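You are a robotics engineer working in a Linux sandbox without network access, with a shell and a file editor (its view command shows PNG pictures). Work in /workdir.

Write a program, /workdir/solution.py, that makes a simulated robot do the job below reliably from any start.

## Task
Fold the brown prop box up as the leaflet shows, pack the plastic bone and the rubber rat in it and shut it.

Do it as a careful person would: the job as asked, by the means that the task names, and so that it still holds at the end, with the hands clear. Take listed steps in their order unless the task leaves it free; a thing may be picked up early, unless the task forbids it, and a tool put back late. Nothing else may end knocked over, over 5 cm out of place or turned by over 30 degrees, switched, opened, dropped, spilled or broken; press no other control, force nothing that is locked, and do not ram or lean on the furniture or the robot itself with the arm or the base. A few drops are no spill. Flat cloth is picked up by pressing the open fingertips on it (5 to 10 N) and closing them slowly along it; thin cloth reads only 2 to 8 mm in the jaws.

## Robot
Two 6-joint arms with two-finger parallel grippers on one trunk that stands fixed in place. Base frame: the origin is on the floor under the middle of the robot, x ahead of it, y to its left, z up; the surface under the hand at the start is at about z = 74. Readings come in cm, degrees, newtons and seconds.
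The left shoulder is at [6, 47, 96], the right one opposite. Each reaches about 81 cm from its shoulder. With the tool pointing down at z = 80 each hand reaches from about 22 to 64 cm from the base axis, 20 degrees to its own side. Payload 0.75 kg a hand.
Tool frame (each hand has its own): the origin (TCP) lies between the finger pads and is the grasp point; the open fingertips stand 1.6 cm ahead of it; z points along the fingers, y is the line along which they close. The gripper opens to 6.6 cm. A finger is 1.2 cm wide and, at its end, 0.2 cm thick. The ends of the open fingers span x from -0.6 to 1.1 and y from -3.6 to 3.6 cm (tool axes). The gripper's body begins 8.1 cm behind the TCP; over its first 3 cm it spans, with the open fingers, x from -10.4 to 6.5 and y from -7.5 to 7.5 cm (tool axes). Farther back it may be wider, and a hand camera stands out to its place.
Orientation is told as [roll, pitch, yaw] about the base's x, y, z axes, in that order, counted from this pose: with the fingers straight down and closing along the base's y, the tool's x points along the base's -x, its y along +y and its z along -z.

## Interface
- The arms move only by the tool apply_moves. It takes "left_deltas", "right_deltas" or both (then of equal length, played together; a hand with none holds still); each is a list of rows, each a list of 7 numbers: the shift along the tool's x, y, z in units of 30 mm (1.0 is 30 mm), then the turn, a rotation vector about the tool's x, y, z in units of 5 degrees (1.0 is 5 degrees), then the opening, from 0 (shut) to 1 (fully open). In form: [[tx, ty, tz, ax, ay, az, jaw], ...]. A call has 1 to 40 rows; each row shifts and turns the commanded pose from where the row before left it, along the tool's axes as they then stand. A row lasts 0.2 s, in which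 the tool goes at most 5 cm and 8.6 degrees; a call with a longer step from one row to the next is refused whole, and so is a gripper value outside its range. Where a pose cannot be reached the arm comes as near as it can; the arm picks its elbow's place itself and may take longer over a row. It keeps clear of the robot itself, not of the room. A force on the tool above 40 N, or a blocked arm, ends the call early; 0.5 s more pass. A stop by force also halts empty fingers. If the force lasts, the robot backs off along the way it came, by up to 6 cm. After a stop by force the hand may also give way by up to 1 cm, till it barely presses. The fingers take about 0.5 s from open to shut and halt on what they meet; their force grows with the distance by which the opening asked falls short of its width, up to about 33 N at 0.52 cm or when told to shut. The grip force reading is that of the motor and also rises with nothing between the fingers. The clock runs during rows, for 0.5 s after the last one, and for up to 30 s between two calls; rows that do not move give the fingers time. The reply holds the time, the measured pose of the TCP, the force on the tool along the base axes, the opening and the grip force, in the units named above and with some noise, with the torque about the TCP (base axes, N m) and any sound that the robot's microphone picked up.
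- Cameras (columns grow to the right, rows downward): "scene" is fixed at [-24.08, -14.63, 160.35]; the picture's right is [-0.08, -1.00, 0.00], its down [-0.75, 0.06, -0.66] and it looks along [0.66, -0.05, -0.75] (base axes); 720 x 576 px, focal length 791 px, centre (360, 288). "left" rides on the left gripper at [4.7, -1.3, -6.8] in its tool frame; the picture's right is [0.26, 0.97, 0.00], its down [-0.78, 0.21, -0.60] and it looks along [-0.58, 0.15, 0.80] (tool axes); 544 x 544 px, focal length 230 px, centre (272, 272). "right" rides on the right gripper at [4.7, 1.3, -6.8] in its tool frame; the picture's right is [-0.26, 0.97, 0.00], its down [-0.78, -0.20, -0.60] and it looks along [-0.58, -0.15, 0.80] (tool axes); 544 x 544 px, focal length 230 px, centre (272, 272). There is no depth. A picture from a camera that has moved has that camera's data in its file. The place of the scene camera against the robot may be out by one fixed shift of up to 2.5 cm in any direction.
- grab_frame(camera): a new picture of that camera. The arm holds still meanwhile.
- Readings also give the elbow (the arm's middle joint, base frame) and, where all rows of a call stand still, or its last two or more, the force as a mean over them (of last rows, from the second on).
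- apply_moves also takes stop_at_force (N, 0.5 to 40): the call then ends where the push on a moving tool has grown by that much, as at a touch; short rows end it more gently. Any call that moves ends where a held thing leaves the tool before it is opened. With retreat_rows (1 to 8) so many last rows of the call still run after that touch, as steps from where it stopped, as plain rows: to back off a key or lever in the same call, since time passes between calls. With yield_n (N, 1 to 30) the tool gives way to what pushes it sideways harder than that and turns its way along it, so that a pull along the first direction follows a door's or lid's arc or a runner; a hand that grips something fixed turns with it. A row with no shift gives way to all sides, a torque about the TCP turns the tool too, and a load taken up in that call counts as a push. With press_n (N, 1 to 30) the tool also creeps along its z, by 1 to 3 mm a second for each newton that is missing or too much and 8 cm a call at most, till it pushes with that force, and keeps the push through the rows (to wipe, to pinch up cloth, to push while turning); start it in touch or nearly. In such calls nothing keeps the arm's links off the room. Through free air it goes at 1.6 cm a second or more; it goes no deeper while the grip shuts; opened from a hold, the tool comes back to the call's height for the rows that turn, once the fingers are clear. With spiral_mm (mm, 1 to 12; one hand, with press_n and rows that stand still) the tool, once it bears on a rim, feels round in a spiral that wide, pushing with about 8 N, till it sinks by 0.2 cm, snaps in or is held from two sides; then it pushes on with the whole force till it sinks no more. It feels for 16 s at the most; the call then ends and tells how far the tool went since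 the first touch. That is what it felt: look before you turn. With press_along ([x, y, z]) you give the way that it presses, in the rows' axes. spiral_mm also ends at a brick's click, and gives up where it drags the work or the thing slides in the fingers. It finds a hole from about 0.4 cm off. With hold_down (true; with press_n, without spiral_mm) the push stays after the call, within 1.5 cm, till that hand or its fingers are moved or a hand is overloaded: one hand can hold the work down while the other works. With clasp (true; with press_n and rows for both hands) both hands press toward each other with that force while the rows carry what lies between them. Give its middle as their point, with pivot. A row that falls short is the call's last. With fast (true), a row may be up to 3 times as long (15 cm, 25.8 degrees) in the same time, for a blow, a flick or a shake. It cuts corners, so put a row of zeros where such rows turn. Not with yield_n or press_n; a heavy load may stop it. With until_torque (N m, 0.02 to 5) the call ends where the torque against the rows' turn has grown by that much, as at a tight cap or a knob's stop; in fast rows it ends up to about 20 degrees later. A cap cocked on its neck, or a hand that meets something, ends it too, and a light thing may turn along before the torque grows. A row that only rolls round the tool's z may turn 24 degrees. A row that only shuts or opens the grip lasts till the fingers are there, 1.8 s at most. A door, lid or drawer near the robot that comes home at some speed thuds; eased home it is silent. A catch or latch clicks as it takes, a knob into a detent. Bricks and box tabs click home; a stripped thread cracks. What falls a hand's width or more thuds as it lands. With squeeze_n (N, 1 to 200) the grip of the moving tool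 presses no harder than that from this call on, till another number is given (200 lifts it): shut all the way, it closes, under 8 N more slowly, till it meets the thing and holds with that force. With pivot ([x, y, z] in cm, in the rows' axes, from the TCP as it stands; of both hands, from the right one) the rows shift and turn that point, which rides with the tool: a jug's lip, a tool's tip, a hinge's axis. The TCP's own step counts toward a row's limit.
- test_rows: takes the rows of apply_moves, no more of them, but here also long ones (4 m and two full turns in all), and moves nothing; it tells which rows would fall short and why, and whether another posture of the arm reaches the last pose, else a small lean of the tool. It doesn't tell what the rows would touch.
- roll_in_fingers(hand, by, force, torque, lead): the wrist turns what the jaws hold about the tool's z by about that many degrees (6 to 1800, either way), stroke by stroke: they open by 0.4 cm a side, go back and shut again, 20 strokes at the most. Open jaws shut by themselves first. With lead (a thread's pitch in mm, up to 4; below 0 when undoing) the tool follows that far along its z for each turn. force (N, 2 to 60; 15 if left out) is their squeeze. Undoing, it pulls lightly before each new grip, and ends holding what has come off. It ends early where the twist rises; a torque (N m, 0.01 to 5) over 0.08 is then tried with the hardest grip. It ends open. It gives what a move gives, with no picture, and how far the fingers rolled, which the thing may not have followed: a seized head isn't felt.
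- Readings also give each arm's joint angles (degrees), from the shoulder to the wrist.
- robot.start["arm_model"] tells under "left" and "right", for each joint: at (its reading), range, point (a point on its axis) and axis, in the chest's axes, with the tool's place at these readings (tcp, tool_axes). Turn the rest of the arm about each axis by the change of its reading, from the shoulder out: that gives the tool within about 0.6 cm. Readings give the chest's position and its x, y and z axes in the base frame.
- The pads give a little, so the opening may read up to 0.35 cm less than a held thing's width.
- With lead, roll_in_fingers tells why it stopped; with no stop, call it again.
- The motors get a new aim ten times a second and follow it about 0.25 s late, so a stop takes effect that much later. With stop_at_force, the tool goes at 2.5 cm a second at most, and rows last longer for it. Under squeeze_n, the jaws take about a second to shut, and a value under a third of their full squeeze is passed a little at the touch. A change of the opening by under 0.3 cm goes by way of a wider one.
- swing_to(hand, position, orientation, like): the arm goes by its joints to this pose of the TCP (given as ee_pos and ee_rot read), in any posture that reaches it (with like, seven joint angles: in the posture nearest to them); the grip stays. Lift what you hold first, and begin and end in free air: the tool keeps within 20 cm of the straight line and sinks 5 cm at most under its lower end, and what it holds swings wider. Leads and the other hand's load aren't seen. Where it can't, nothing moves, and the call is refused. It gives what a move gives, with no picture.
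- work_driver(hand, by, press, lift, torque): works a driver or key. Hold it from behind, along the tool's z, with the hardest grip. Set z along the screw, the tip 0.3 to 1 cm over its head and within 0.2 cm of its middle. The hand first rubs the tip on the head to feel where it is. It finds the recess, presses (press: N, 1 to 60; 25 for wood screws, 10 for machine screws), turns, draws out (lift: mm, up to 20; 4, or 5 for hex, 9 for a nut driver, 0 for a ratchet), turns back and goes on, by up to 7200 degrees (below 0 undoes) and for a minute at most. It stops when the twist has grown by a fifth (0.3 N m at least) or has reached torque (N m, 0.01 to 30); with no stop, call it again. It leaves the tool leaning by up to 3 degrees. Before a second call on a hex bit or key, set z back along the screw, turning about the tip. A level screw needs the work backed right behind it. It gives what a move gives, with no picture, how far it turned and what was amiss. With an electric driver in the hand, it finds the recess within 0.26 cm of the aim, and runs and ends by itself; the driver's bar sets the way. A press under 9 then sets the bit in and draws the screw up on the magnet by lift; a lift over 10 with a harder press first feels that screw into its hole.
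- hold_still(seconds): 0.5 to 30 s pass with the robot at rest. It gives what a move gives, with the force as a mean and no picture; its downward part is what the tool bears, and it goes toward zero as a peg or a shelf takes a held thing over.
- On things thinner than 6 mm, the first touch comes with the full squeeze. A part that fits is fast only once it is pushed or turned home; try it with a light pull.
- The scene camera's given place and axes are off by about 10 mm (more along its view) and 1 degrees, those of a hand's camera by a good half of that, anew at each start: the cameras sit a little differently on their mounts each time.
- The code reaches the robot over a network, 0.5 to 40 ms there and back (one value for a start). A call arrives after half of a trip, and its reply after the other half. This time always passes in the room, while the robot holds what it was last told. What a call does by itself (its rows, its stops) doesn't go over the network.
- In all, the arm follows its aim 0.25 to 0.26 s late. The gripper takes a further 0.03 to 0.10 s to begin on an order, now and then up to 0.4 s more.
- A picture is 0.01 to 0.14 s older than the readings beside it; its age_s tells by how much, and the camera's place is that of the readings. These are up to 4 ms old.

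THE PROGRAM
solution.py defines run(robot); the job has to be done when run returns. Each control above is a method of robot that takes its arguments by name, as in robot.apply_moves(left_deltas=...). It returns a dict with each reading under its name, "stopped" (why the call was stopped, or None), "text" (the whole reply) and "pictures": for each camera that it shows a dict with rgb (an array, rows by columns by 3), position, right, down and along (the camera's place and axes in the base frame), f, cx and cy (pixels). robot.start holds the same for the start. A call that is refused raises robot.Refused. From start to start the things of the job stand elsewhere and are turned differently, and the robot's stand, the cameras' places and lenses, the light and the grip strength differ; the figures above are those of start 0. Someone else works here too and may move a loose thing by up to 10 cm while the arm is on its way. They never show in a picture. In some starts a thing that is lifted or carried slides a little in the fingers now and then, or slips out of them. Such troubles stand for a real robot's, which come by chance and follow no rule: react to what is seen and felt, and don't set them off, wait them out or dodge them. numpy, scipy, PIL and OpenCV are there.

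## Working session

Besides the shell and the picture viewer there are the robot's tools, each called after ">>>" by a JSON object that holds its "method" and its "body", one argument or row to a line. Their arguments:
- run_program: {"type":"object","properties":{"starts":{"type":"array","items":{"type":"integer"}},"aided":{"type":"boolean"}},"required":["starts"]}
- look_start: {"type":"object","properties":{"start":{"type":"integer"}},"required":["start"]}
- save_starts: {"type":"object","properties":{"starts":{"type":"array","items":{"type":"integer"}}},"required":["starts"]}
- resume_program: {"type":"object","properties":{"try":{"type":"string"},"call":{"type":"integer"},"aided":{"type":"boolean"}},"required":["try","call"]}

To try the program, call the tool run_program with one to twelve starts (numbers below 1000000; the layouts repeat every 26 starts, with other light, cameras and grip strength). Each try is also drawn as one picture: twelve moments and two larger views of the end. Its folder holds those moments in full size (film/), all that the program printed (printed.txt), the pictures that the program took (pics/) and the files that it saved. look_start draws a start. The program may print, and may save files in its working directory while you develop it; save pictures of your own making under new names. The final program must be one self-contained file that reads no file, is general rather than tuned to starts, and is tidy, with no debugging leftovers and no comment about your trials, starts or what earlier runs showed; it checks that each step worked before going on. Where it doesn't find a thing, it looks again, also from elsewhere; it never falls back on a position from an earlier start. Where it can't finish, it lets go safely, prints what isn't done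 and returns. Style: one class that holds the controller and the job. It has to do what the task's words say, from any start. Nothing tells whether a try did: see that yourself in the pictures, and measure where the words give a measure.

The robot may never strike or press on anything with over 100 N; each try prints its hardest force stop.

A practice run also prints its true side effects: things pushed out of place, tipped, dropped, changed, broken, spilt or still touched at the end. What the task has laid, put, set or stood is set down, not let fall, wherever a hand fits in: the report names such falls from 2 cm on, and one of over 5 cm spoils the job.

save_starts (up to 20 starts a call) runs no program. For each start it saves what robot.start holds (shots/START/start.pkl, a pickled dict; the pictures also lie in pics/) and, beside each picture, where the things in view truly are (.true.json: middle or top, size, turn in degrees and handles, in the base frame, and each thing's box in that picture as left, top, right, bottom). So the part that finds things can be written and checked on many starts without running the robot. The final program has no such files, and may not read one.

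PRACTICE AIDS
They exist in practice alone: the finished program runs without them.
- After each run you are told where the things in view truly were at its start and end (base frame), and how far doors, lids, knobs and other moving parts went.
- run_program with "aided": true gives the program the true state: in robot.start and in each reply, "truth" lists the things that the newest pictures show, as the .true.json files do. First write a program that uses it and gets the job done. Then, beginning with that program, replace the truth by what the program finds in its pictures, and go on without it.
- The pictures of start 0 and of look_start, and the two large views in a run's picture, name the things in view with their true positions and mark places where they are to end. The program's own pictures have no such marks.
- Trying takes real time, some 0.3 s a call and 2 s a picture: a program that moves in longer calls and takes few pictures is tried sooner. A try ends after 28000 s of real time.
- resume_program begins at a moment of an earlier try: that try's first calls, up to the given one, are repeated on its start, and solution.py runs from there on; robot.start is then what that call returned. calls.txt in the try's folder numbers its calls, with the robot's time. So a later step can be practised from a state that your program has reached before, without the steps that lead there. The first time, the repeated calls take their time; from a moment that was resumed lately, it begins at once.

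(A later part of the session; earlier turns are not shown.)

```bash
cd /workdir; for f in fit0 est0 ops ops3 e15 ops4; do echo "### $f"; cat dev/$f.py; done
```

```text
### fit0
from model import *
from scipy.ndimage import map_coordinates
def flat_samples(step=.5):
    sil=[];cre=[]
    polys={n:np.array(v[3]) for n,v in PANELS.items()}
    for n,P in polys.items():
        for i in range(len(P)):
            a,b=P[i],P[(i+1)%len(P)]; L=np.linalg.norm(b-a); d=(b-a)/L; nr=A(d[1],-d[0])
            if L<.8: continue
            k=max(1,int(L/step))
            for s in (np.arange(k)+.5)/k:
                if min(s,1-s)*L<.25: continue
                p=a+s*(b-a)
                ins=lambda q:any(cv2.pointPolygonTest(Q.astype(np.float32),tuple(map(float,q)),False)>0 for Q in polys.values())
                if not any(ins(p+nr*e) for e in (.1,.4,.8)): sil.append([*p,*nr])
                elif ins(p+nr*.05) and n not in('wall top','inner wall') and (nr[0]+nr[1])>0 and abs(p[1]-13.56)>.1: cre.append([*p,*nr])
    return np.array(sil),np.array(cre)
SIL,CRE=flat_samples()
def feats(rgb):
    I=rgb.astype(np.float32)+4
    lum=I.mean(2); ref=np.percentile(lum,85)
    ch=np.log(cv2.GaussianBlur(I[...,0],(0,0),.8)/cv2.GaussianBlur(I[...,1],(0,0),.8))
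    dark=cv2.morphologyEx((lum<.36*ref).astype(np.uint8),cv2.MORPH_OPEN,np.ones((7,7),np.uint8))
    dark=cv2.dilate(dark,np.ones((7,7),np.uint8))
    return ch,np.log(lum),dark
def proj(P,R,c,f,cx,cy):
    Q=(P-c)@R.T; return Q[:,:2]/np.maximum(Q[:,2:],.5)*f+[cx-.5,cy-.5],Q
def fit(pic,R,c,sig=(1.2,4.),verbose=False):
    """R,c: camera in the box frame"""
    ch,lum,dark=feats(pic['rgb']); f,cx,cy=pic['f'],pic['cx'],pic['cy']; H,W=ch.shape
    R0,c0=R.copy(),c.copy()
    for it,(rng,sg) in enumerate([(40,14),(40,10),(30,7),(20,5),(14,3),(10,2),(8,1.3),(6,1),(6,1)]):
        rows=[]
        for kind,S in (('s',SIL),('c',CRE)):
            if kind=='c' and it<3: continue
            N=np.c_[S[:,2:],0*S[:,0]]
            P=np.c_[S[:,:2],0*S[:,0]+.3]
            if kind=='s': P[:,2]=np.where(((c-P)*N).sum(1)>0,0,.3)
            uv,Q=proj(P,R,c,f,cx,cy); T=np.cross(N,[0,0,1])
            t=proj(P+T*.05,R,c,f,cx,cy)[0]-uv; t/=np.linalg.norm(t,axis=1,keepdims=True)+1e-9
            n=np.c_[t[:,1],-t[:,0]]; dn=((proj(P+N*.05,R,c,f,cx,cy)[0]-uv)*n).sum(1)/.05; n*=np.sign(dn)[:,None]; sc=abs(dn)
            ok=(Q[:,2]>2)&(uv[:,0]>3)&(uv[:,0]<W-4)&(uv[:,1]>3)&(uv[:,1]<H-4)
            uv,Q,n,t,sc=uv[ok],Q[ok],n[ok],t[ok],sc[ok]
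            d=np.arange(-rng,rng+.1,.5)
            def prof(im,off):
                G=uv[:,None,None]+n[:,None,None]*(d[None,:,None,None]+np.reshape(off,(-1,1,1,1)))+t[:,None,None]*np.array([-2,0,2.])[None,None,:,None]
                return cv2.remap(im,G[...,0].reshape(len(uv),-1).astype(np.float32),G[...,1].reshape(len(uv),-1).astype(np.float32),cv2.INTER_LINEAR,borderMode=cv2.BORDER_REPLICATE).reshape(G.shape[:3]).mean(2)
            if len(uv)==0: continue
            bad=prof(dark.astype(np.float32),0)>.1
            if kind=='s':
                s=(prof(ch,-1)+prof(ch,-2)-prof(ch,1)-prof(ch,2))/2/.04
                if rng<10: s=(prof(ch,-1)-prof(ch,1))/.03
            else:
                w=np.maximum(sc*.35,1.5); lb=cv2.GaussianBlur(lum,(0,0),1.2)
                s=((prof(lb,w)+prof(lb,-w))/2-prof(lb,0)-.5*abs(prof(lb,w)-prof(lb,-w)))/.025
            s=np.where(bad,0,s).clip(0,None)
            pk=(s>=np.roll(s,1,1))&(s>np.roll(s,-1,1))&(s>1)
            sc_=np.where(pk,np.minimum(s,3)*np.exp(-d**2/2/(sg*2)**2),0)
            j=sc_.argmax(1); good=(sc_.max(1)>.1)&(j>0)&(j<len(d)-1); j=j.clip(1,len(d)-2); i=np.arange(len(j))
            a,b_,c_=s[i,j-1],s[i,j],s[i,j+1]; r=d[j]+.25*(a-c_)/np.minimum(a-2*b_+c_,-1e-6)
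            gq=np.c_[n*f/Q[:,2:],-(n*Q[:,:2]).sum(1)*f/Q[:,2]**2]@R   # d pixel / d point
            Pw=Q@R
            J=np.c_[-gq,-np.cross(Pw,gq)*np.pi/180]
            s0=sg*(1 if kind=='s' else np.maximum(1,sc*.12))
            w=1/(1+(r/s0)**2)**(1 if it<3 else 2)/s0**2*.3
            rows.append((J[good],r[good],w[good]))
        J,r,w=[np.concatenate(x) for x in zip(*rows)]
        x0=np.r_[c-c0,VR(R.T@R0)]; Pi=np.diag([1/sig[0]**2]*3+[1/sig[1]**2]*3)
        Hh=J.T@(J*w[:,None]); dx=np.linalg.solve(Hh+Pi,J.T@(w*r)-Pi@x0)
        c=c+dx[:3]; R=(RV(dx[3:])@R.T).T
    return R,c,Hh,(abs(r)<1.5).sum(),np.median(abs(r))
### est0
CAMP={'left':A(4.7,-1.3,-6.8),'right':A(4.7,1.3,-6.8)}
TIP=A(.25,0,1.6)
NA=30
ARM_SD=A(*[1,1,1,1.5,2.5,1.5],*[.5]*3,*[.6]*3,*[.08,.15,1,1],*[.3]*8,*[.15]*6)
def arm_true(h,q,x,want_j=False):
    p,R,ax,pt=fk(h,q); n=np.cross; up=unit(pt[2]-pt[1])
    ms=[(0.8,pt[1]+up*21,1),(0.32,(pt[2]+pt[3])/2,2),(0.41,pt[3]-ax[3]*4,3),(0.72,p-R[:,2]*11.5,5)]
    tau=A(*[sum(m*.0981*ax[j]@n(c-pt[j],[0,0,-1]) for m,c,k in ms if k>=j) for j in range(1,5)])-[8,3.4,0,0]
    p,R,ax,pt=fk(h,q+x[:6])
    scr=lambda ax,pt:np.vstack([n(ax,p-pt).T*np.pi/180,np.array(ax).T])
    Jq=scr(ax,pt)
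    Ja=scr(np.array([[1,0,0],[0,1,0],n(ax[0],ax[1]),up,n(up,ax[1]),n(ax[2],ax[3]),n(ax[3],ax[4]),n(ax[4],ax[5])]),pt[[0,0,1,2,2,2,3,3]])
    Jt=np.vstack([np.array([[1,0,0],[0,1,0],[0,0,1],up,ax[3],ax[1]]).T,np.zeros((3,6))])
    J=np.hstack([Jq,np.zeros((6,6)),Jq[:,1:5]*tau,Ja,Jt]); d=J[:,12:]@x[12:]
    return (p+d[:3],RV(d[3:])@R,J) if want_j else (p+d[:3],RV(d[3:])@R)
class Est:
    def __init__(s,o,yaw):
        s.x=np.zeros(2*NA+3); s.x[-3:]=[o[0],o[1],yaw]; s.P=np.diag(np.r_[ARM_SD,ARM_SD,.05,.05,.1]**2)
    def sl(s,h): return slice(0,NA) if h=='left' else slice(NA,2*NA)
    def box(s): return A(*s.x[-3:-1],74),RZ(s.x[-1])
    def camera(s,h,pic,read):
        x=s.x[s.sl(h)]; q=readq(h,read); p0,Rr=fk(h,q)[:2]; p,R,J=arm_true(h,q,x,True)
        Rc=np.array([pic['right'],pic['down'],pic['along']]).T
        c=p+R@(Rr.T@(pic['position']-p0)+x[6:9]); Rc=R@RV(x[9:12])@Rr.T@Rc
        u,_,vt=np.linalg.svd(Rc); Rc=u@vt
        J[:3]+=np.cross(J[3:].T,c-p).T*np.pi/180; J[:3,6:9]=R; J[3:,9:12]=R
        o,F=s.box(); G=np.zeros((6,len(s.x))); G[:,s.sl(h)]=J
        G[0,-3]=G[1,-2]=G[5,-1]=-1; G[:3,-1]=-np.cross([0,0,1],c-o)*np.pi/180
        return Rc.T@F,F.T@(c-o),np.kron(np.eye(2),F.T)@G
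    def update(s,h,pic,read):
        R,c,G=s.camera(h,pic,read); N=np.diag([.03**2]*3+[.07**2]*3)
        R1,c1,Hh,n,med=fit(pic,R,c)
        y=np.r_[c1-c,VR(R1.T@R)]
        if not n>80: return None
        Pi=np.diag([1/1.2**2]*3+[1/16]*3); C=np.linalg.inv(Hh+1e-3*np.eye(6)); y=C@(Hh+Pi)@y
        K=s.P@G.T@np.linalg.inv(G@s.P@G.T+C+N); s.x=s.x+K@y; s.P=s.P-K@G@s.P
        return n,y
def aim(z,y):
    z=unit(z); y=unit(y-z*(z@y)); return np.array([np.cross(y,z),y,z]).T
def lean(az,tilt): return A(np.sin(np.radians(tilt))*np.cos(np.radians(az)),np.sin(np.radians(tilt))*np.sin(np.radians(az)),-np.cos(np.radians(tilt)))
class Cal(Bot):
    def start_est(s):
        o,F=s.frame(); s.E=Est(o,s.T['brown prop box']['yaw']+180)
    def motor(s,h,p,R):
        x=s.E.x[s.E.sl(h)]; pm,Rm=p,R
        for i in range(3):
            q=ik(h,pm,Rm,s.q[h])
            if q is None: s.say('no ik',h,p); break
            pt,Rt=arm_true(h,q,x); pm=pm+p-pt; Rm=R@Rt.T@Rm
        return pm,Rm
    def true(s,h): return arm_true(h,readq(h,s.last),s.E.x[s.E.sl(h)])
    def W(s,h,pb,Rb,pt=TIP):
        o,F=s.E.box(); R=F@Rb; return s.motor(h,o+F@A(*pb)-R@pt,R)
    def where(s,h,pt=TIP):
        o,F=s.E.box(); p,R=s.true(h); return F.T@(p+R@pt-o)
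    def look(s,h):
        u=s.E.update(h,s.pic(h),s.last); s.say('look',h,u)
    def calibrate(s,h,n=7):
        o,F=s.E.box(); rng=np.random.default_rng(3); k=0
        while k<n:
            R=RV(rng.uniform(0,35)*unit([*rng.normal(size=2),0]))@rot([0,0,SG[h]*45+(k/(n-1)-.5)*200])
            look=R@A(-.35,0,.93)
            if look[2]>-.8: continue
            hgt=rng.uniform(8,14); tgt=o+F@A(rng.uniform(-8,4),rng.uniform(-10,12),0)
            p=tgt-look/abs(look[2])*hgt*.7; p[2]=74+hgt; q=ik(h,p,R)
            if margin(q)<8 or q[4]<25 or abs(q[3])>70 or q[2]<25 or p[0]<25: continue
            s.travel(h,p,R,jaw=1); s.look(h); k+=1
    def angles(s): return ' '.join(f"{''.join(w[0] for w in n.split())}={t['now']:.0f}" for n,t in s.T.items() if 'now' in t and abs(t['now'])>.5)+' box '+str(s.T['brown prop box']['centre'])+' '+str(s.T['brown prop box']['yaw'])+' t'+str(s.T['brown prop box']['tilt'])
    def store(s): pickle.dump(dict(x=s.E.x,P=s.E.P,cmd=s.cmd,q=s.q,jaw=s.jaw,T=s.T,calls=s.calls),open(f'state{s.calls}.pkl','wb'))
    def load(s,f):
        d=pickle.load(open(f,'rb')); s.E=Est([0,0],0); s.E.x,s.E.P,s.cmd,s.q,s.jaw,s.calls=d['x'],d['P'],d['cmd'],d['q'],d['jaw'],d['calls']; s.T={**d['T'],**s.T}
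    def to(s,h,pb,Rb,pt=TIP,fix=0,**kw):
        r=s.path(h,[s.W(h,pb,Rb,pt)],quiet=True,**kw)
        for i in range(fix):
            e=s.E.box()[1]@(A(*pb)-s.where(h,pt))
            if abs(e).max()<.07: break
            r=s.go(h,s.cmd[h][0]+e,quiet=True)
        s.say(f'#{s.calls}',h[0],'aim',A(*pb),'at',s.where(h,pt),'F',r[h+'_force'],s.angles())
        return r
def variant():
    d=os.path.dirname(os.getcwd()); n=os.path.basename(os.getcwd())
    return int(n.split('start')[1].split('_')[0])//26
### ops
BODY=np.array([(-10.4,2.5,-10.2),(-10.4,-2.5,-10.2),(6.5,2,-7),(6.5,-2,-7),(2,7.5,-8.1),(-2,7.5,-8.1),(2,-7.5,-8.1),(-2,-7.5,-8.1)])
UP=A(0,0,1); CORNER=A(1.1,0,1.7)
class Flap:
    def __init__(s,b,h,hinge,u,t,L,lam=22,cs=1):
        s.b,s.h,s.h0,s.u,s.t,s.L,s.lam,s.cs=b,h,A(*hinge,0),A(*u,0),A(*t,0),L,lam,cs
    def R(s,phi):
        f=np.radians(phi); c=s.u*np.cos(f)+UP*np.sin(f); l=np.radians(s.lam)
        z=(s.u*np.sin(f)-UP*np.cos(f))*np.cos(l)+s.t*np.sin(l); R=aim(z,c)
        return (R if s.cs*R[:,0]@s.t<0 else aim(z,-c)),c
    def way(s,ui,z,phi,w,cmd=None,F=0,n=None):
        R,c=s.R(phi)
        return Way(s.h0+s.u*ui+UP*z+c*w/2,R,F=(0,0,-F),jaw=np.clip((w if cmd is None else cmd)/6.59,0,1),pt=CORNER if s.cs>0 else A(-.6,0,1.7),n=n)
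    def width(s,ui,phi,al):
        a,f=np.radians([al,phi]); return (s.L*np.cos(a)-ui)*np.cos(f)+(s.L*np.sin(a)-.15)*np.sin(f)
    def stroke(s,ui,al0,phi0,phi1,F,bite):
        a=np.radians(al0); r0=A(s.L*np.cos(a)-ui,s.L*np.sin(a)-.15); f=np.radians(phi0); hgt=r0@[-np.sin(f),np.cos(f)]
        out=[]
        for phi in np.r_[phi0+3,np.linspace(phi0+7,phi1,int((phi1-phi0-7)/5)+2)]:
            al=np.arange(0,120,.5); f=np.radians(phi); hh=-(s.L*np.cos(np.radians(al))-ui)*np.sin(f)+(s.L*np.sin(np.radians(al))-.15)*np.cos(f)
            al=al[np.argmin(abs(hh-hgt)+(al>phi+80))]; w=s.width(ui,phi,al); out.append(s.way(ui,.3,phi,w,w-bite,F))
        return out,al,w
    def fold(s,sq=6,F=9,top=40,ui=-.55):
        b,h=s.b,s.h; mv=lambda w,**k:b.mv(**{h:w},**k); w0=s.L-ui; W=min(6.55,w0+1.3)
        b.swing(**{h:s.way(ui-.25,7,-4.5,W)}); mv(s.way(ui-.25,1.5,-4.5,W))
        mv([s.way(ui-.25,.4,-4.5,W,F=3,n=3),s.way(ui-.25,.4,-4.5,w0,F=3,n=3)],tag='touch')
        ui2=ui-.25
        mv([s.way(ui2,.3,-2.7,w0,F=F,n=2),s.way(ui2,.3,-2.7,w0,w0-.6,F,n=1),s.way(ui2,.3,-2.7,w0,w0-.6,F,n=3)],squeeze_n=sq,tag='bite')
        s.h0=s.h0+s.u*(ui2-ui)
        al=0; phi0=-2.7
        for k in range(2):
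            ws,al,w=s.stroke(ui,al,phi0,top,F,.6); mv(ws,tag=f'stroke{k} a{al:.0f} w{w:.1f}')
            al-=21; w=s.width(ui,0,al); phi0=0
            mv([s.way(ui,.3,top,W,F=F,n=3),s.way(ui,.3,0,W,F=F)],tag='back')
            if k==0: mv([s.way(ui,.3,0,w,w-.6,F,n=4),s.way(ui,.3,0,w,w-.6,F,n=3)],tag=f'rebite w{w:.1f}')
        mv([s.way(ui,.3,0,w,F=F,n=4),s.way(ui,.3,8,w/2,F=F/2,n=4),s.way(-.15,.5,0,.3,0,n=4),s.way(-.15,.5,0,.3,0,n=3)],squeeze_n=12,tag='pinch')
    def bend(s,phi,hold=0):
        b,h=s.b,s.h; mv=lambda w,**k:b.mv(**{h:w},**k)
        P=lambda f,w=.3,c=0,n=None:s.way(-.35*np.sin(np.radians(f))-w/2*np.cos(np.radians(f)),.15+.35*np.cos(np.radians(f))-w/2*np.sin(np.radians(f)),f,w,c,n=n)
        mv([P(0,n=5),P(0,n=2),P(phi/2),P(phi),P(phi,n=2)],learn=0,tag=f'bend{phi}')
        if hold: b.wait(hold)
        f=max(0,phi-20); mv([P(f),s.way(-2,1.5,0,4,n=5),s.way(-2,1.5,0,4,n=2)],learn=0,tag='let go')
    def leave(s): s.b.mv(**{s.h:s.way(-2,8,0,4)})
def begin_right(robot,n=6):
    b=Ctl(robot); b.start_est()
    b.travel('left',PARK['left'],rot([0,0,0])); b.calibrate('right',n)
    b.travel('right',PARK['right'],rot([0,0,0])); b.pic('scene'); b.store(); b.say('BEGIN')
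    return b
def score(b,h,ways):
    o,F=b.E.box(); m=99; near=None
    for w in ways:
        R=F@w.R; q=ik(h,o+F@w.p-R@(TIP if w.pt is None else w.pt),R,near)
        if q is None: return -99
        near=q; m=min(m,margin(q),q[4]-15,(q[2]-52)*.7); B=o+F@w.p+(BODY-(TIP if w.pt is None else w.pt))@R.T
        m=min(m,6*np.maximum(B[:,0]-19,B[:,2]-86).min(),6*(B[:,2]-75).min())
    return m
def best_flap(b,h,hg,u,t,L,ss,lams):
    c=[Flap(b,h,A(*hg)+A(*t)*s,u,A(*t)*sg,L,lam,cs) for s in ss for sg in (1,-1) for lam in lams for cs in (1,-1)]
    sc=[score(b,h,[f.way(-.6,.3,p,6.5) for p in range(-5,41,9)]+[f.way(-2,8,0,4)]) for f in c]; f=c[int(np.argmax(sc))]
    b.say('FLAP',hg,f.h0,f.t,f.lam,f.cs,round(max(sc))); return f
### ops3
def cs_(a): a=np.radians(a); return A(np.cos(a),np.sin(a))
def M(b,h,w,**k): return b.mv(**{h:w},**{'tag':'-',**k})
def st(b,h): k,b.low=b.low,1; return f"F{V(b.E.box()[1].T@b.last[h+'_force'],0)}g{b.last[h+'_grip_force']:.0f}"+(f'k{k:.1f}' if k<1 else '')
def rest(b,t): b.last=b.r.hold_still(seconds=t); b.note(b.last); b.calls+=1
def gap(f,ui,phi,al,L=None):
    """opening at which the outer finger touches the panel"""
    c=cs_(phi); up=cs_(phi+90); P=np.linspace(0,L or f.L,50)[:,None]*cs_(al)+.15*cs_(al-90)-[ui,.1]
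    ok=P@up>min(0,(P@up).max()-.01); return (P[ok]@(c-.06*up)).max()
def over(f,ui,z=9,W=6.59):
    f.b.sync(); f.b.swing(**{f.h:f.way(ui,z,0,W)},tag='-'); f.b.pic(f.h); f.b.sync()
def seat(f,ui,al,W,F):
    M(f.b,f.h,[f.way(ui,f.L*cs_(al)[1]+1.5,1,W),f.way(ui,1.2,1,W)]); M(f.b,f.h,[f.way(ui,.2,1,W,F=3,n=3),f.way(ui,.2,0 if al>12 else -2.3,W,F=F,n=4)])
def lift(f,name,ui=-.8,sq=10,F=20,top=42,turn=3.5,goal=27,to=130,hold=0,tries=5):
    """friction strokes, then the jaws close on the panel"""
    b,h=f.b,f.h; out=f'lift {name}'
    for k in range(tries):
        b.sync(); al=b.ang(name); p0=0 if al>12 else -2.3; w0=f.width(ui,p0,al); W=min(6.59,w0+.9); c=w0-1.6
        seat(f,ui,al,W,F)
        M(b,h,[f.way(ui,.2,p0,w0,w0,F,n=3),f.way(ui,.2,p0,w0,c,F,n=1),f.way(ui,.2,p0,w0,c,F,n=5)],squeeze_n=sq,step=9); w1=b.wd(h)
        M(b,h,[f.way(ui,.2,p0+3,w0,c,F,n=3),f.way(ui,.2,top,w0-.3,c,F*.8)],turn=turn); a=b.ang(name); w=b.wd(h)
        out+=f' [{al:.0f} w{w1-w0:.1f},{w-w0:.1f} {a:.0f} d{b.shift()@f.u:.1f}{st(b,h)}]'
        if al>goal and a>top+22: break
        M(b,h,[f.way(ui,.2,top,w,F=F*.8,n=1),f.way(ui,.2,top,W,F=F*.8,n=4),f.way(ui,.2,top/2,W,F=F/2),f.way(ui,1.2,top/2,W,n=3),f.way(ui,4,0,W)],learn=0)
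    else: b.say(out); return False
    As=np.linspace(a,to,10); P=lambda a,phi=top,k=1,F=F*.8:f.way(ui,.2,phi,max(.3,gap(f,ui,phi,a)),max(0,gap(f,ui,phi,a)-.3*k),F)
    M(b,h,[P(x) for x in As],squeeze_n=30,learn=0); out+=f' shut {b.ang(name):.0f} d{b.shift()@f.u:.1f}{st(b,h)}'
    if hold: rest(b,hold)
    r=.6*(b.ang(name)-14); W=gap(f,ui,0,r)+1.2
    M(b,h,[P(x,np.interp(x,[r,95,to],[0,5,top]),0) for x in np.linspace(to,r,12)]+[f.way(ui,.2,0,W,F=F/2,n=3)],learn=0); M(b,h,[f.way(ui,1,0,W,n=3),f.way(ui,7,0,W)])
    b.say(f'#{b.calls}',out,'->',b.angles()); return True
def fold(f,name,ui,table,F=18,sq=30,hold=0,marks=2):
    """table: (panel angle, roll, force)"""
    b,h=f.b,f.h; b.sync(); a0=b.ang(name); W=min(6.59,gap(f,ui,0,a0)+1)
    seat(f,ui,a0,W,F)
    T=np.array([(a0,0,F)]+[t for t in table if t[0]>a0+4]); out=f'fold {name} {ui:.1f} {a0}:'
    def P(a,k=1):
        phi=np.interp(a,T[:,0],T[:,1]); w=min(6.59,gap(f,ui,phi,a)); return f.way(ui,.2,phi,w,max(0,w-.2*k),np.interp(a,T[:,0],T[:,2])*(1 if k else .8))
    As=np.linspace(a0,T[-1,0],int((T[-1,0]-a0)/5)+2)
    for part in np.array_split(As,marks):
        r=M(b,h,[P(a) for a in part],squeeze_n=sq,learn=0); out+=f" {part[-1]:.0f}:{b.ang(name):.0f}{st(b,h)}d{b.shift()@f.u:.1f}z{b.where(h,f.way(0,0,0,0).pt)[2]-P(part[-1]).p[2]:.1f}"
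        if r['stopped']: break
    if hold: rest(b,hold)
    M(b,h,[P(a,0) for a in As[::-2] if .6*(b.ang(name)-14)-3<a<=part[-1]]+[f.way(ui,.2,0,W,F=F/2,n=3)],learn=0); M(b,h,[f.way(ui,1,0,W,n=3),f.way(ui,7,0,W)])
    b.say(f'#{b.calls}',out,'->',b.angles())
SWEEP=np.array([(-50,34,10,0,6.55),(-15,45,9.5,-1.5,6.5),(15,53,8,-4,6.5),(45,67,7,-8,6.45),(75,85,8,-15,5.5),(105,104,9,-25,4.2),(125,112,10,-27,3),(140,123,12,-27,2.05),(150,128,13,-27,1.5)])
def ear_ways(sx,sy,flip):
    S=A(sx,sy,1); p=S*[8.15-2.2,8.33-4.33,0]
    def way(a,z=.2,F=0,n=None):
        az,roll,ln,w=[np.interp(a,SWEEP[:,0],SWEEP[:,i]) for i in range(1,5)]
        c,l,up=(RZ(az)@RY(-roll)@RX(ln)).T*S
        return Way(p+UP*(z+.6*abs(l[2]))+c*w/2,aim(-up,c*flip),F=(0,0,-F),jaw=w/6.59,pt=A(.25,0,1.65),n=n)
    return way
def sweep(b,h,sx,sy,name,F=14,end=140,hold=0):
    b.sync(); As=np.r_[-50,np.arange(-15,end,7.5),end]
    sc,w=max([(score(b,h,[w(-50,8)]+[w(a) for a in As[::3]]),w) for fl in(1,-1) for w in [ear_ways(sx,sy,fl)]],key=lambda x:x[0])
    b.swing(**{h:w(-50,9)},tag='-'); b.pic(h); b.sync(); out=f'sweep {name} {sc:.0f}'
    M(b,h,[w(-50,6),w(-50,1.2)]); M(b,h,[w(-50,F=3,n=3),w(-50,F=F,n=3)])
    for part in np.array_split(As,3):
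        M(b,h,[w(a,F=F) for a in part],squeeze_n=25,learn=0); out+=f" {part[-1]:.0f}:{b.ang(name):.0f}{st(b,h)}{b.angles().split(' B')[1]}"
    if hold: rest(b,hold)
    M(b,h,[w(a,F=F*.7) for a in As[::-2] if a>60],learn=0); M(b,h,[w(60,1,n=4),w(60,8)])
    b.say(f'#{b.calls}',out,'->',b.ang(name),b.angles())
def shove(b,h,p,d,F=7):
    """drag the blank by a fingertip at p (box frame) by d (base frame)"""
    b.sync(); o,Fb=b.E.box(); p=A(*p,0); d=Fb.T@A(*d,0); c=[]
    for az in range(0,360,30):
        for tilt in(8,20,32):
            v=Fb.T@unit([*(o+Fb@p-shoulder(h))[:2],0]); R=aim(v*np.sin(np.radians(tilt))-UP*np.cos(np.radians(tilt)),A(*cs_(az),0))
            W=lambda q,z,F=0,n=None,R=R:Way(q+UP*z,R,F=(0,0,-F),jaw=0,pt=A(.25+.8*np.sign(R[2,0]*-1)*(abs(R[2,0])>.05),0,1.68),n=n)
            c.append((min(15,score(b,h,[W(p,8),W(p,0),W(p+d,0),W(p+d,8)]))-tilt*.1-abs(R[2,0])*5,W))
    sc,W=max(c,key=lambda x:x[0]); b.swing(**{h:W(p,8)},tag='-'); M(b,h,W(p,1.2)); M(b,h,[W(p,.2,3,3),W(p,.2,F,2),W(p+d,.2,F)],step=1.2); M(b,h,[W(p+d,1,n=3),W(p+d,8)])
    b.say(f'#{b.calls} shove {V(p)} {V(d)} {sc:.0f}',b.angles()); b.sync()
def place(b,x,y,p=(0,0)): shove(b,'right',p,A(x,y)-b.T['brown prop box']['centre'][:2])
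### e15
def wall(b,sx,nm,v):
    h='right'; lam=10; nm+=' side'; F=[20,16,23,13][v]
    f=best_flap(b,h,(sx*8.15,0),(sx,0),(0,1),4.9,(0,),(lam,)); over(f,-1)
    if not lift(f,nm,sq=[10,9,11,8][v],F=F,hold=5,ui=[-.8,-1.2,-1.2,-.8][v]): return False
    T=[(85,5,14),(100,25,14),(120,36,16),(140,36,18),(153,32,20)]
    for k in range(2):
        if b.ang(nm)<86: fold(f,nm,max(-4.8,4.9*cs_(b.ang(nm))[0]-5.9),T,F=14,hold=8,marks=3)
    return b.ang(nm)>80
def run(robot):
    b=begin_right(robot); v=variant()%4
    try:
        place(b,42,-21)
        ok=[wall(b,1,'left',v),wall(b,-1,'right',v)]; b.pic('scene'); b.store()
        for sx,nm,o in ((1,'left',ok[0]),(-1,'right',ok[1])):
            if o:
                for sy,n in((-1,'back'),(1,'front')): sweep(b,'right',sx,sy,f'{nm} {n} ear',hold=4,F=[14,10,14,7][v])
    except RuntimeError as e: b.say(e)
    b.travel('right',PARK['right'],rot([0,0,0])); b.pic('scene'); b.store(); b.save()
### ops4
def grid(n):
    P=np.array(PANELS[n][3]); G=np.mgrid[P[:,0].min():P[:,0].max():.15,P[:,1].min():P[:,1].max():.15].reshape(2,-1).T
    G=G[[cv2.pointPolygonTest(P.astype(np.float32),tuple(map(float,g)),False)>=0 for g in G]]
    G=np.vstack([G]+[np.linspace(P[i-1],P[i],60) for i in range(len(P))]); return np.vstack([np.c_[G,0*G[:,0]+z] for z in(-.15,.15)])
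GRID={n:grid(n) for n in PANELS}
def cloud(names,ang):
    T=panel_frames(ang); return np.vstack([GRID[n]@T[n][0].T+T[n][1] for n in names])
def touch(P,c,up,pts):
    Q=(pts-P)@np.array([np.cross(up,c),c,up]).T; out=np.maximum(-Q[:,2],abs(Q[:,0])-.6-.39*Q[:,2]).clip(0,None)
    return (Q[:,1]-.07*Q[:,2]-4*out).max()
def ear_way(sx,sy,nm,rho,th,flip,lam,D,roll=4.5):
    S=A(sx,sy,1); P=A(8.15,8.33,0)+rho*A(*cs_(90+th),0); D=np.array(D)
    def way(e,z=.2,F=0,n=None,extra=0):
        az=e+np.interp(e,D[:,0],D[:,1]); w=5
        for i in range(2):
            c,lf,up=(RZ(az)@RY(-max(roll,np.degrees(.25/max(w,2))))@RX(-lam)).T*S
            w=touch(S*P+UP*(.3+.6*abs(lf[2])),c,up,cloud([nm],{nm:e,nm.split()[0]+' side':88}))
        w=np.clip(w+extra,0,6.59)
        return Way(S*P+UP*(z+.6*abs(lf[2]))+c*w/2,aim(-up,c*flip),F=(0,0,-F),jaw=w/6.59,pt=A(.25,0,1.65),n=n)
    return way
STG=[dict(rho=4.8,th=80,D=[(0,25),(70,8)],lam=(0,10,-10,20)),dict(rho=4.6,th=152,D=[(33,22),(60,32),(100,25),(145,5)],lam=(20,10,27))]
def ear(b,h,sx,sy,F=9,hold=5,stg=STG,ends=(74,148),marks=3):
    b.sync(); nm='left' if sx>0 else 'right'; name=f"{nm} {'front' if sy>0 else 'back'} ear"; e0=b.ang(name); X=3
    plans=[]
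    for fl in(1,-1):
        p=[]
        for g,(a,c) in zip(stg,((0,ends[0]),(33,ends[1]))):
            p.append(max([(min(10,score(b,h,[w(a,6,extra=X)]+[w(x) for x in np.linspace(a,c,5)]))-i*.5,w) for i,lam in enumerate(g['lam']) for w in [ear_way(sx,sy,name,g['rho'],g['th'],fl,lam,g['D'])]],key=lambda x:x[0]))
        plans.append((min(x[0] for x in p),[x[1] for x in p]))
    sc,ws=max(plans,key=lambda x:x[0]); w=ws[0]
    b.swing(**{h:w(e0,9,extra=X)},tag='-'); b.pic(h); b.sync(); out=f'ear {name} {sc:.0f}'
    M(b,h,[w(e0,6,extra=X),w(e0,1.2,extra=X)])
    for w,e1 in zip(ws,ends):
        e0=b.ang(name); out+=f' | {e0:.0f}'
        M(b,h,[w(e0,1.2,extra=X),w(e0,F=3,n=3,extra=X),w(e0,F=F,n=3,extra=X)])
        for part in np.array_split(np.linspace(e0,e1,int((e1-e0)/6)),marks):
            M(b,h,[w(a,F=F) for a in part],squeeze_n=15,learn=0); out+=f" {part[-1]:.0f}:{b.ang(name):.0f}/{b.ang(nm+' side'):.0f}{st(b,h)[-7:].split(')')[-1]}{b.angles().split(' B')[1]}"
        if hold and e1>100: rest(b,hold)
        r=.6*(e1-14)-4
        M(b,h,[w(a,F=F*.7) for a in np.linspace(e1,r,5)]+[w(r,F=F/2,extra=1,n=2),w(r,1.2,n=3,extra=1)],learn=0); b.sync()
    M(b,h,w(r,8,extra=1))
    b.say(f'#{b.calls}',out,'->',b.ang(name),b.angles())
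```

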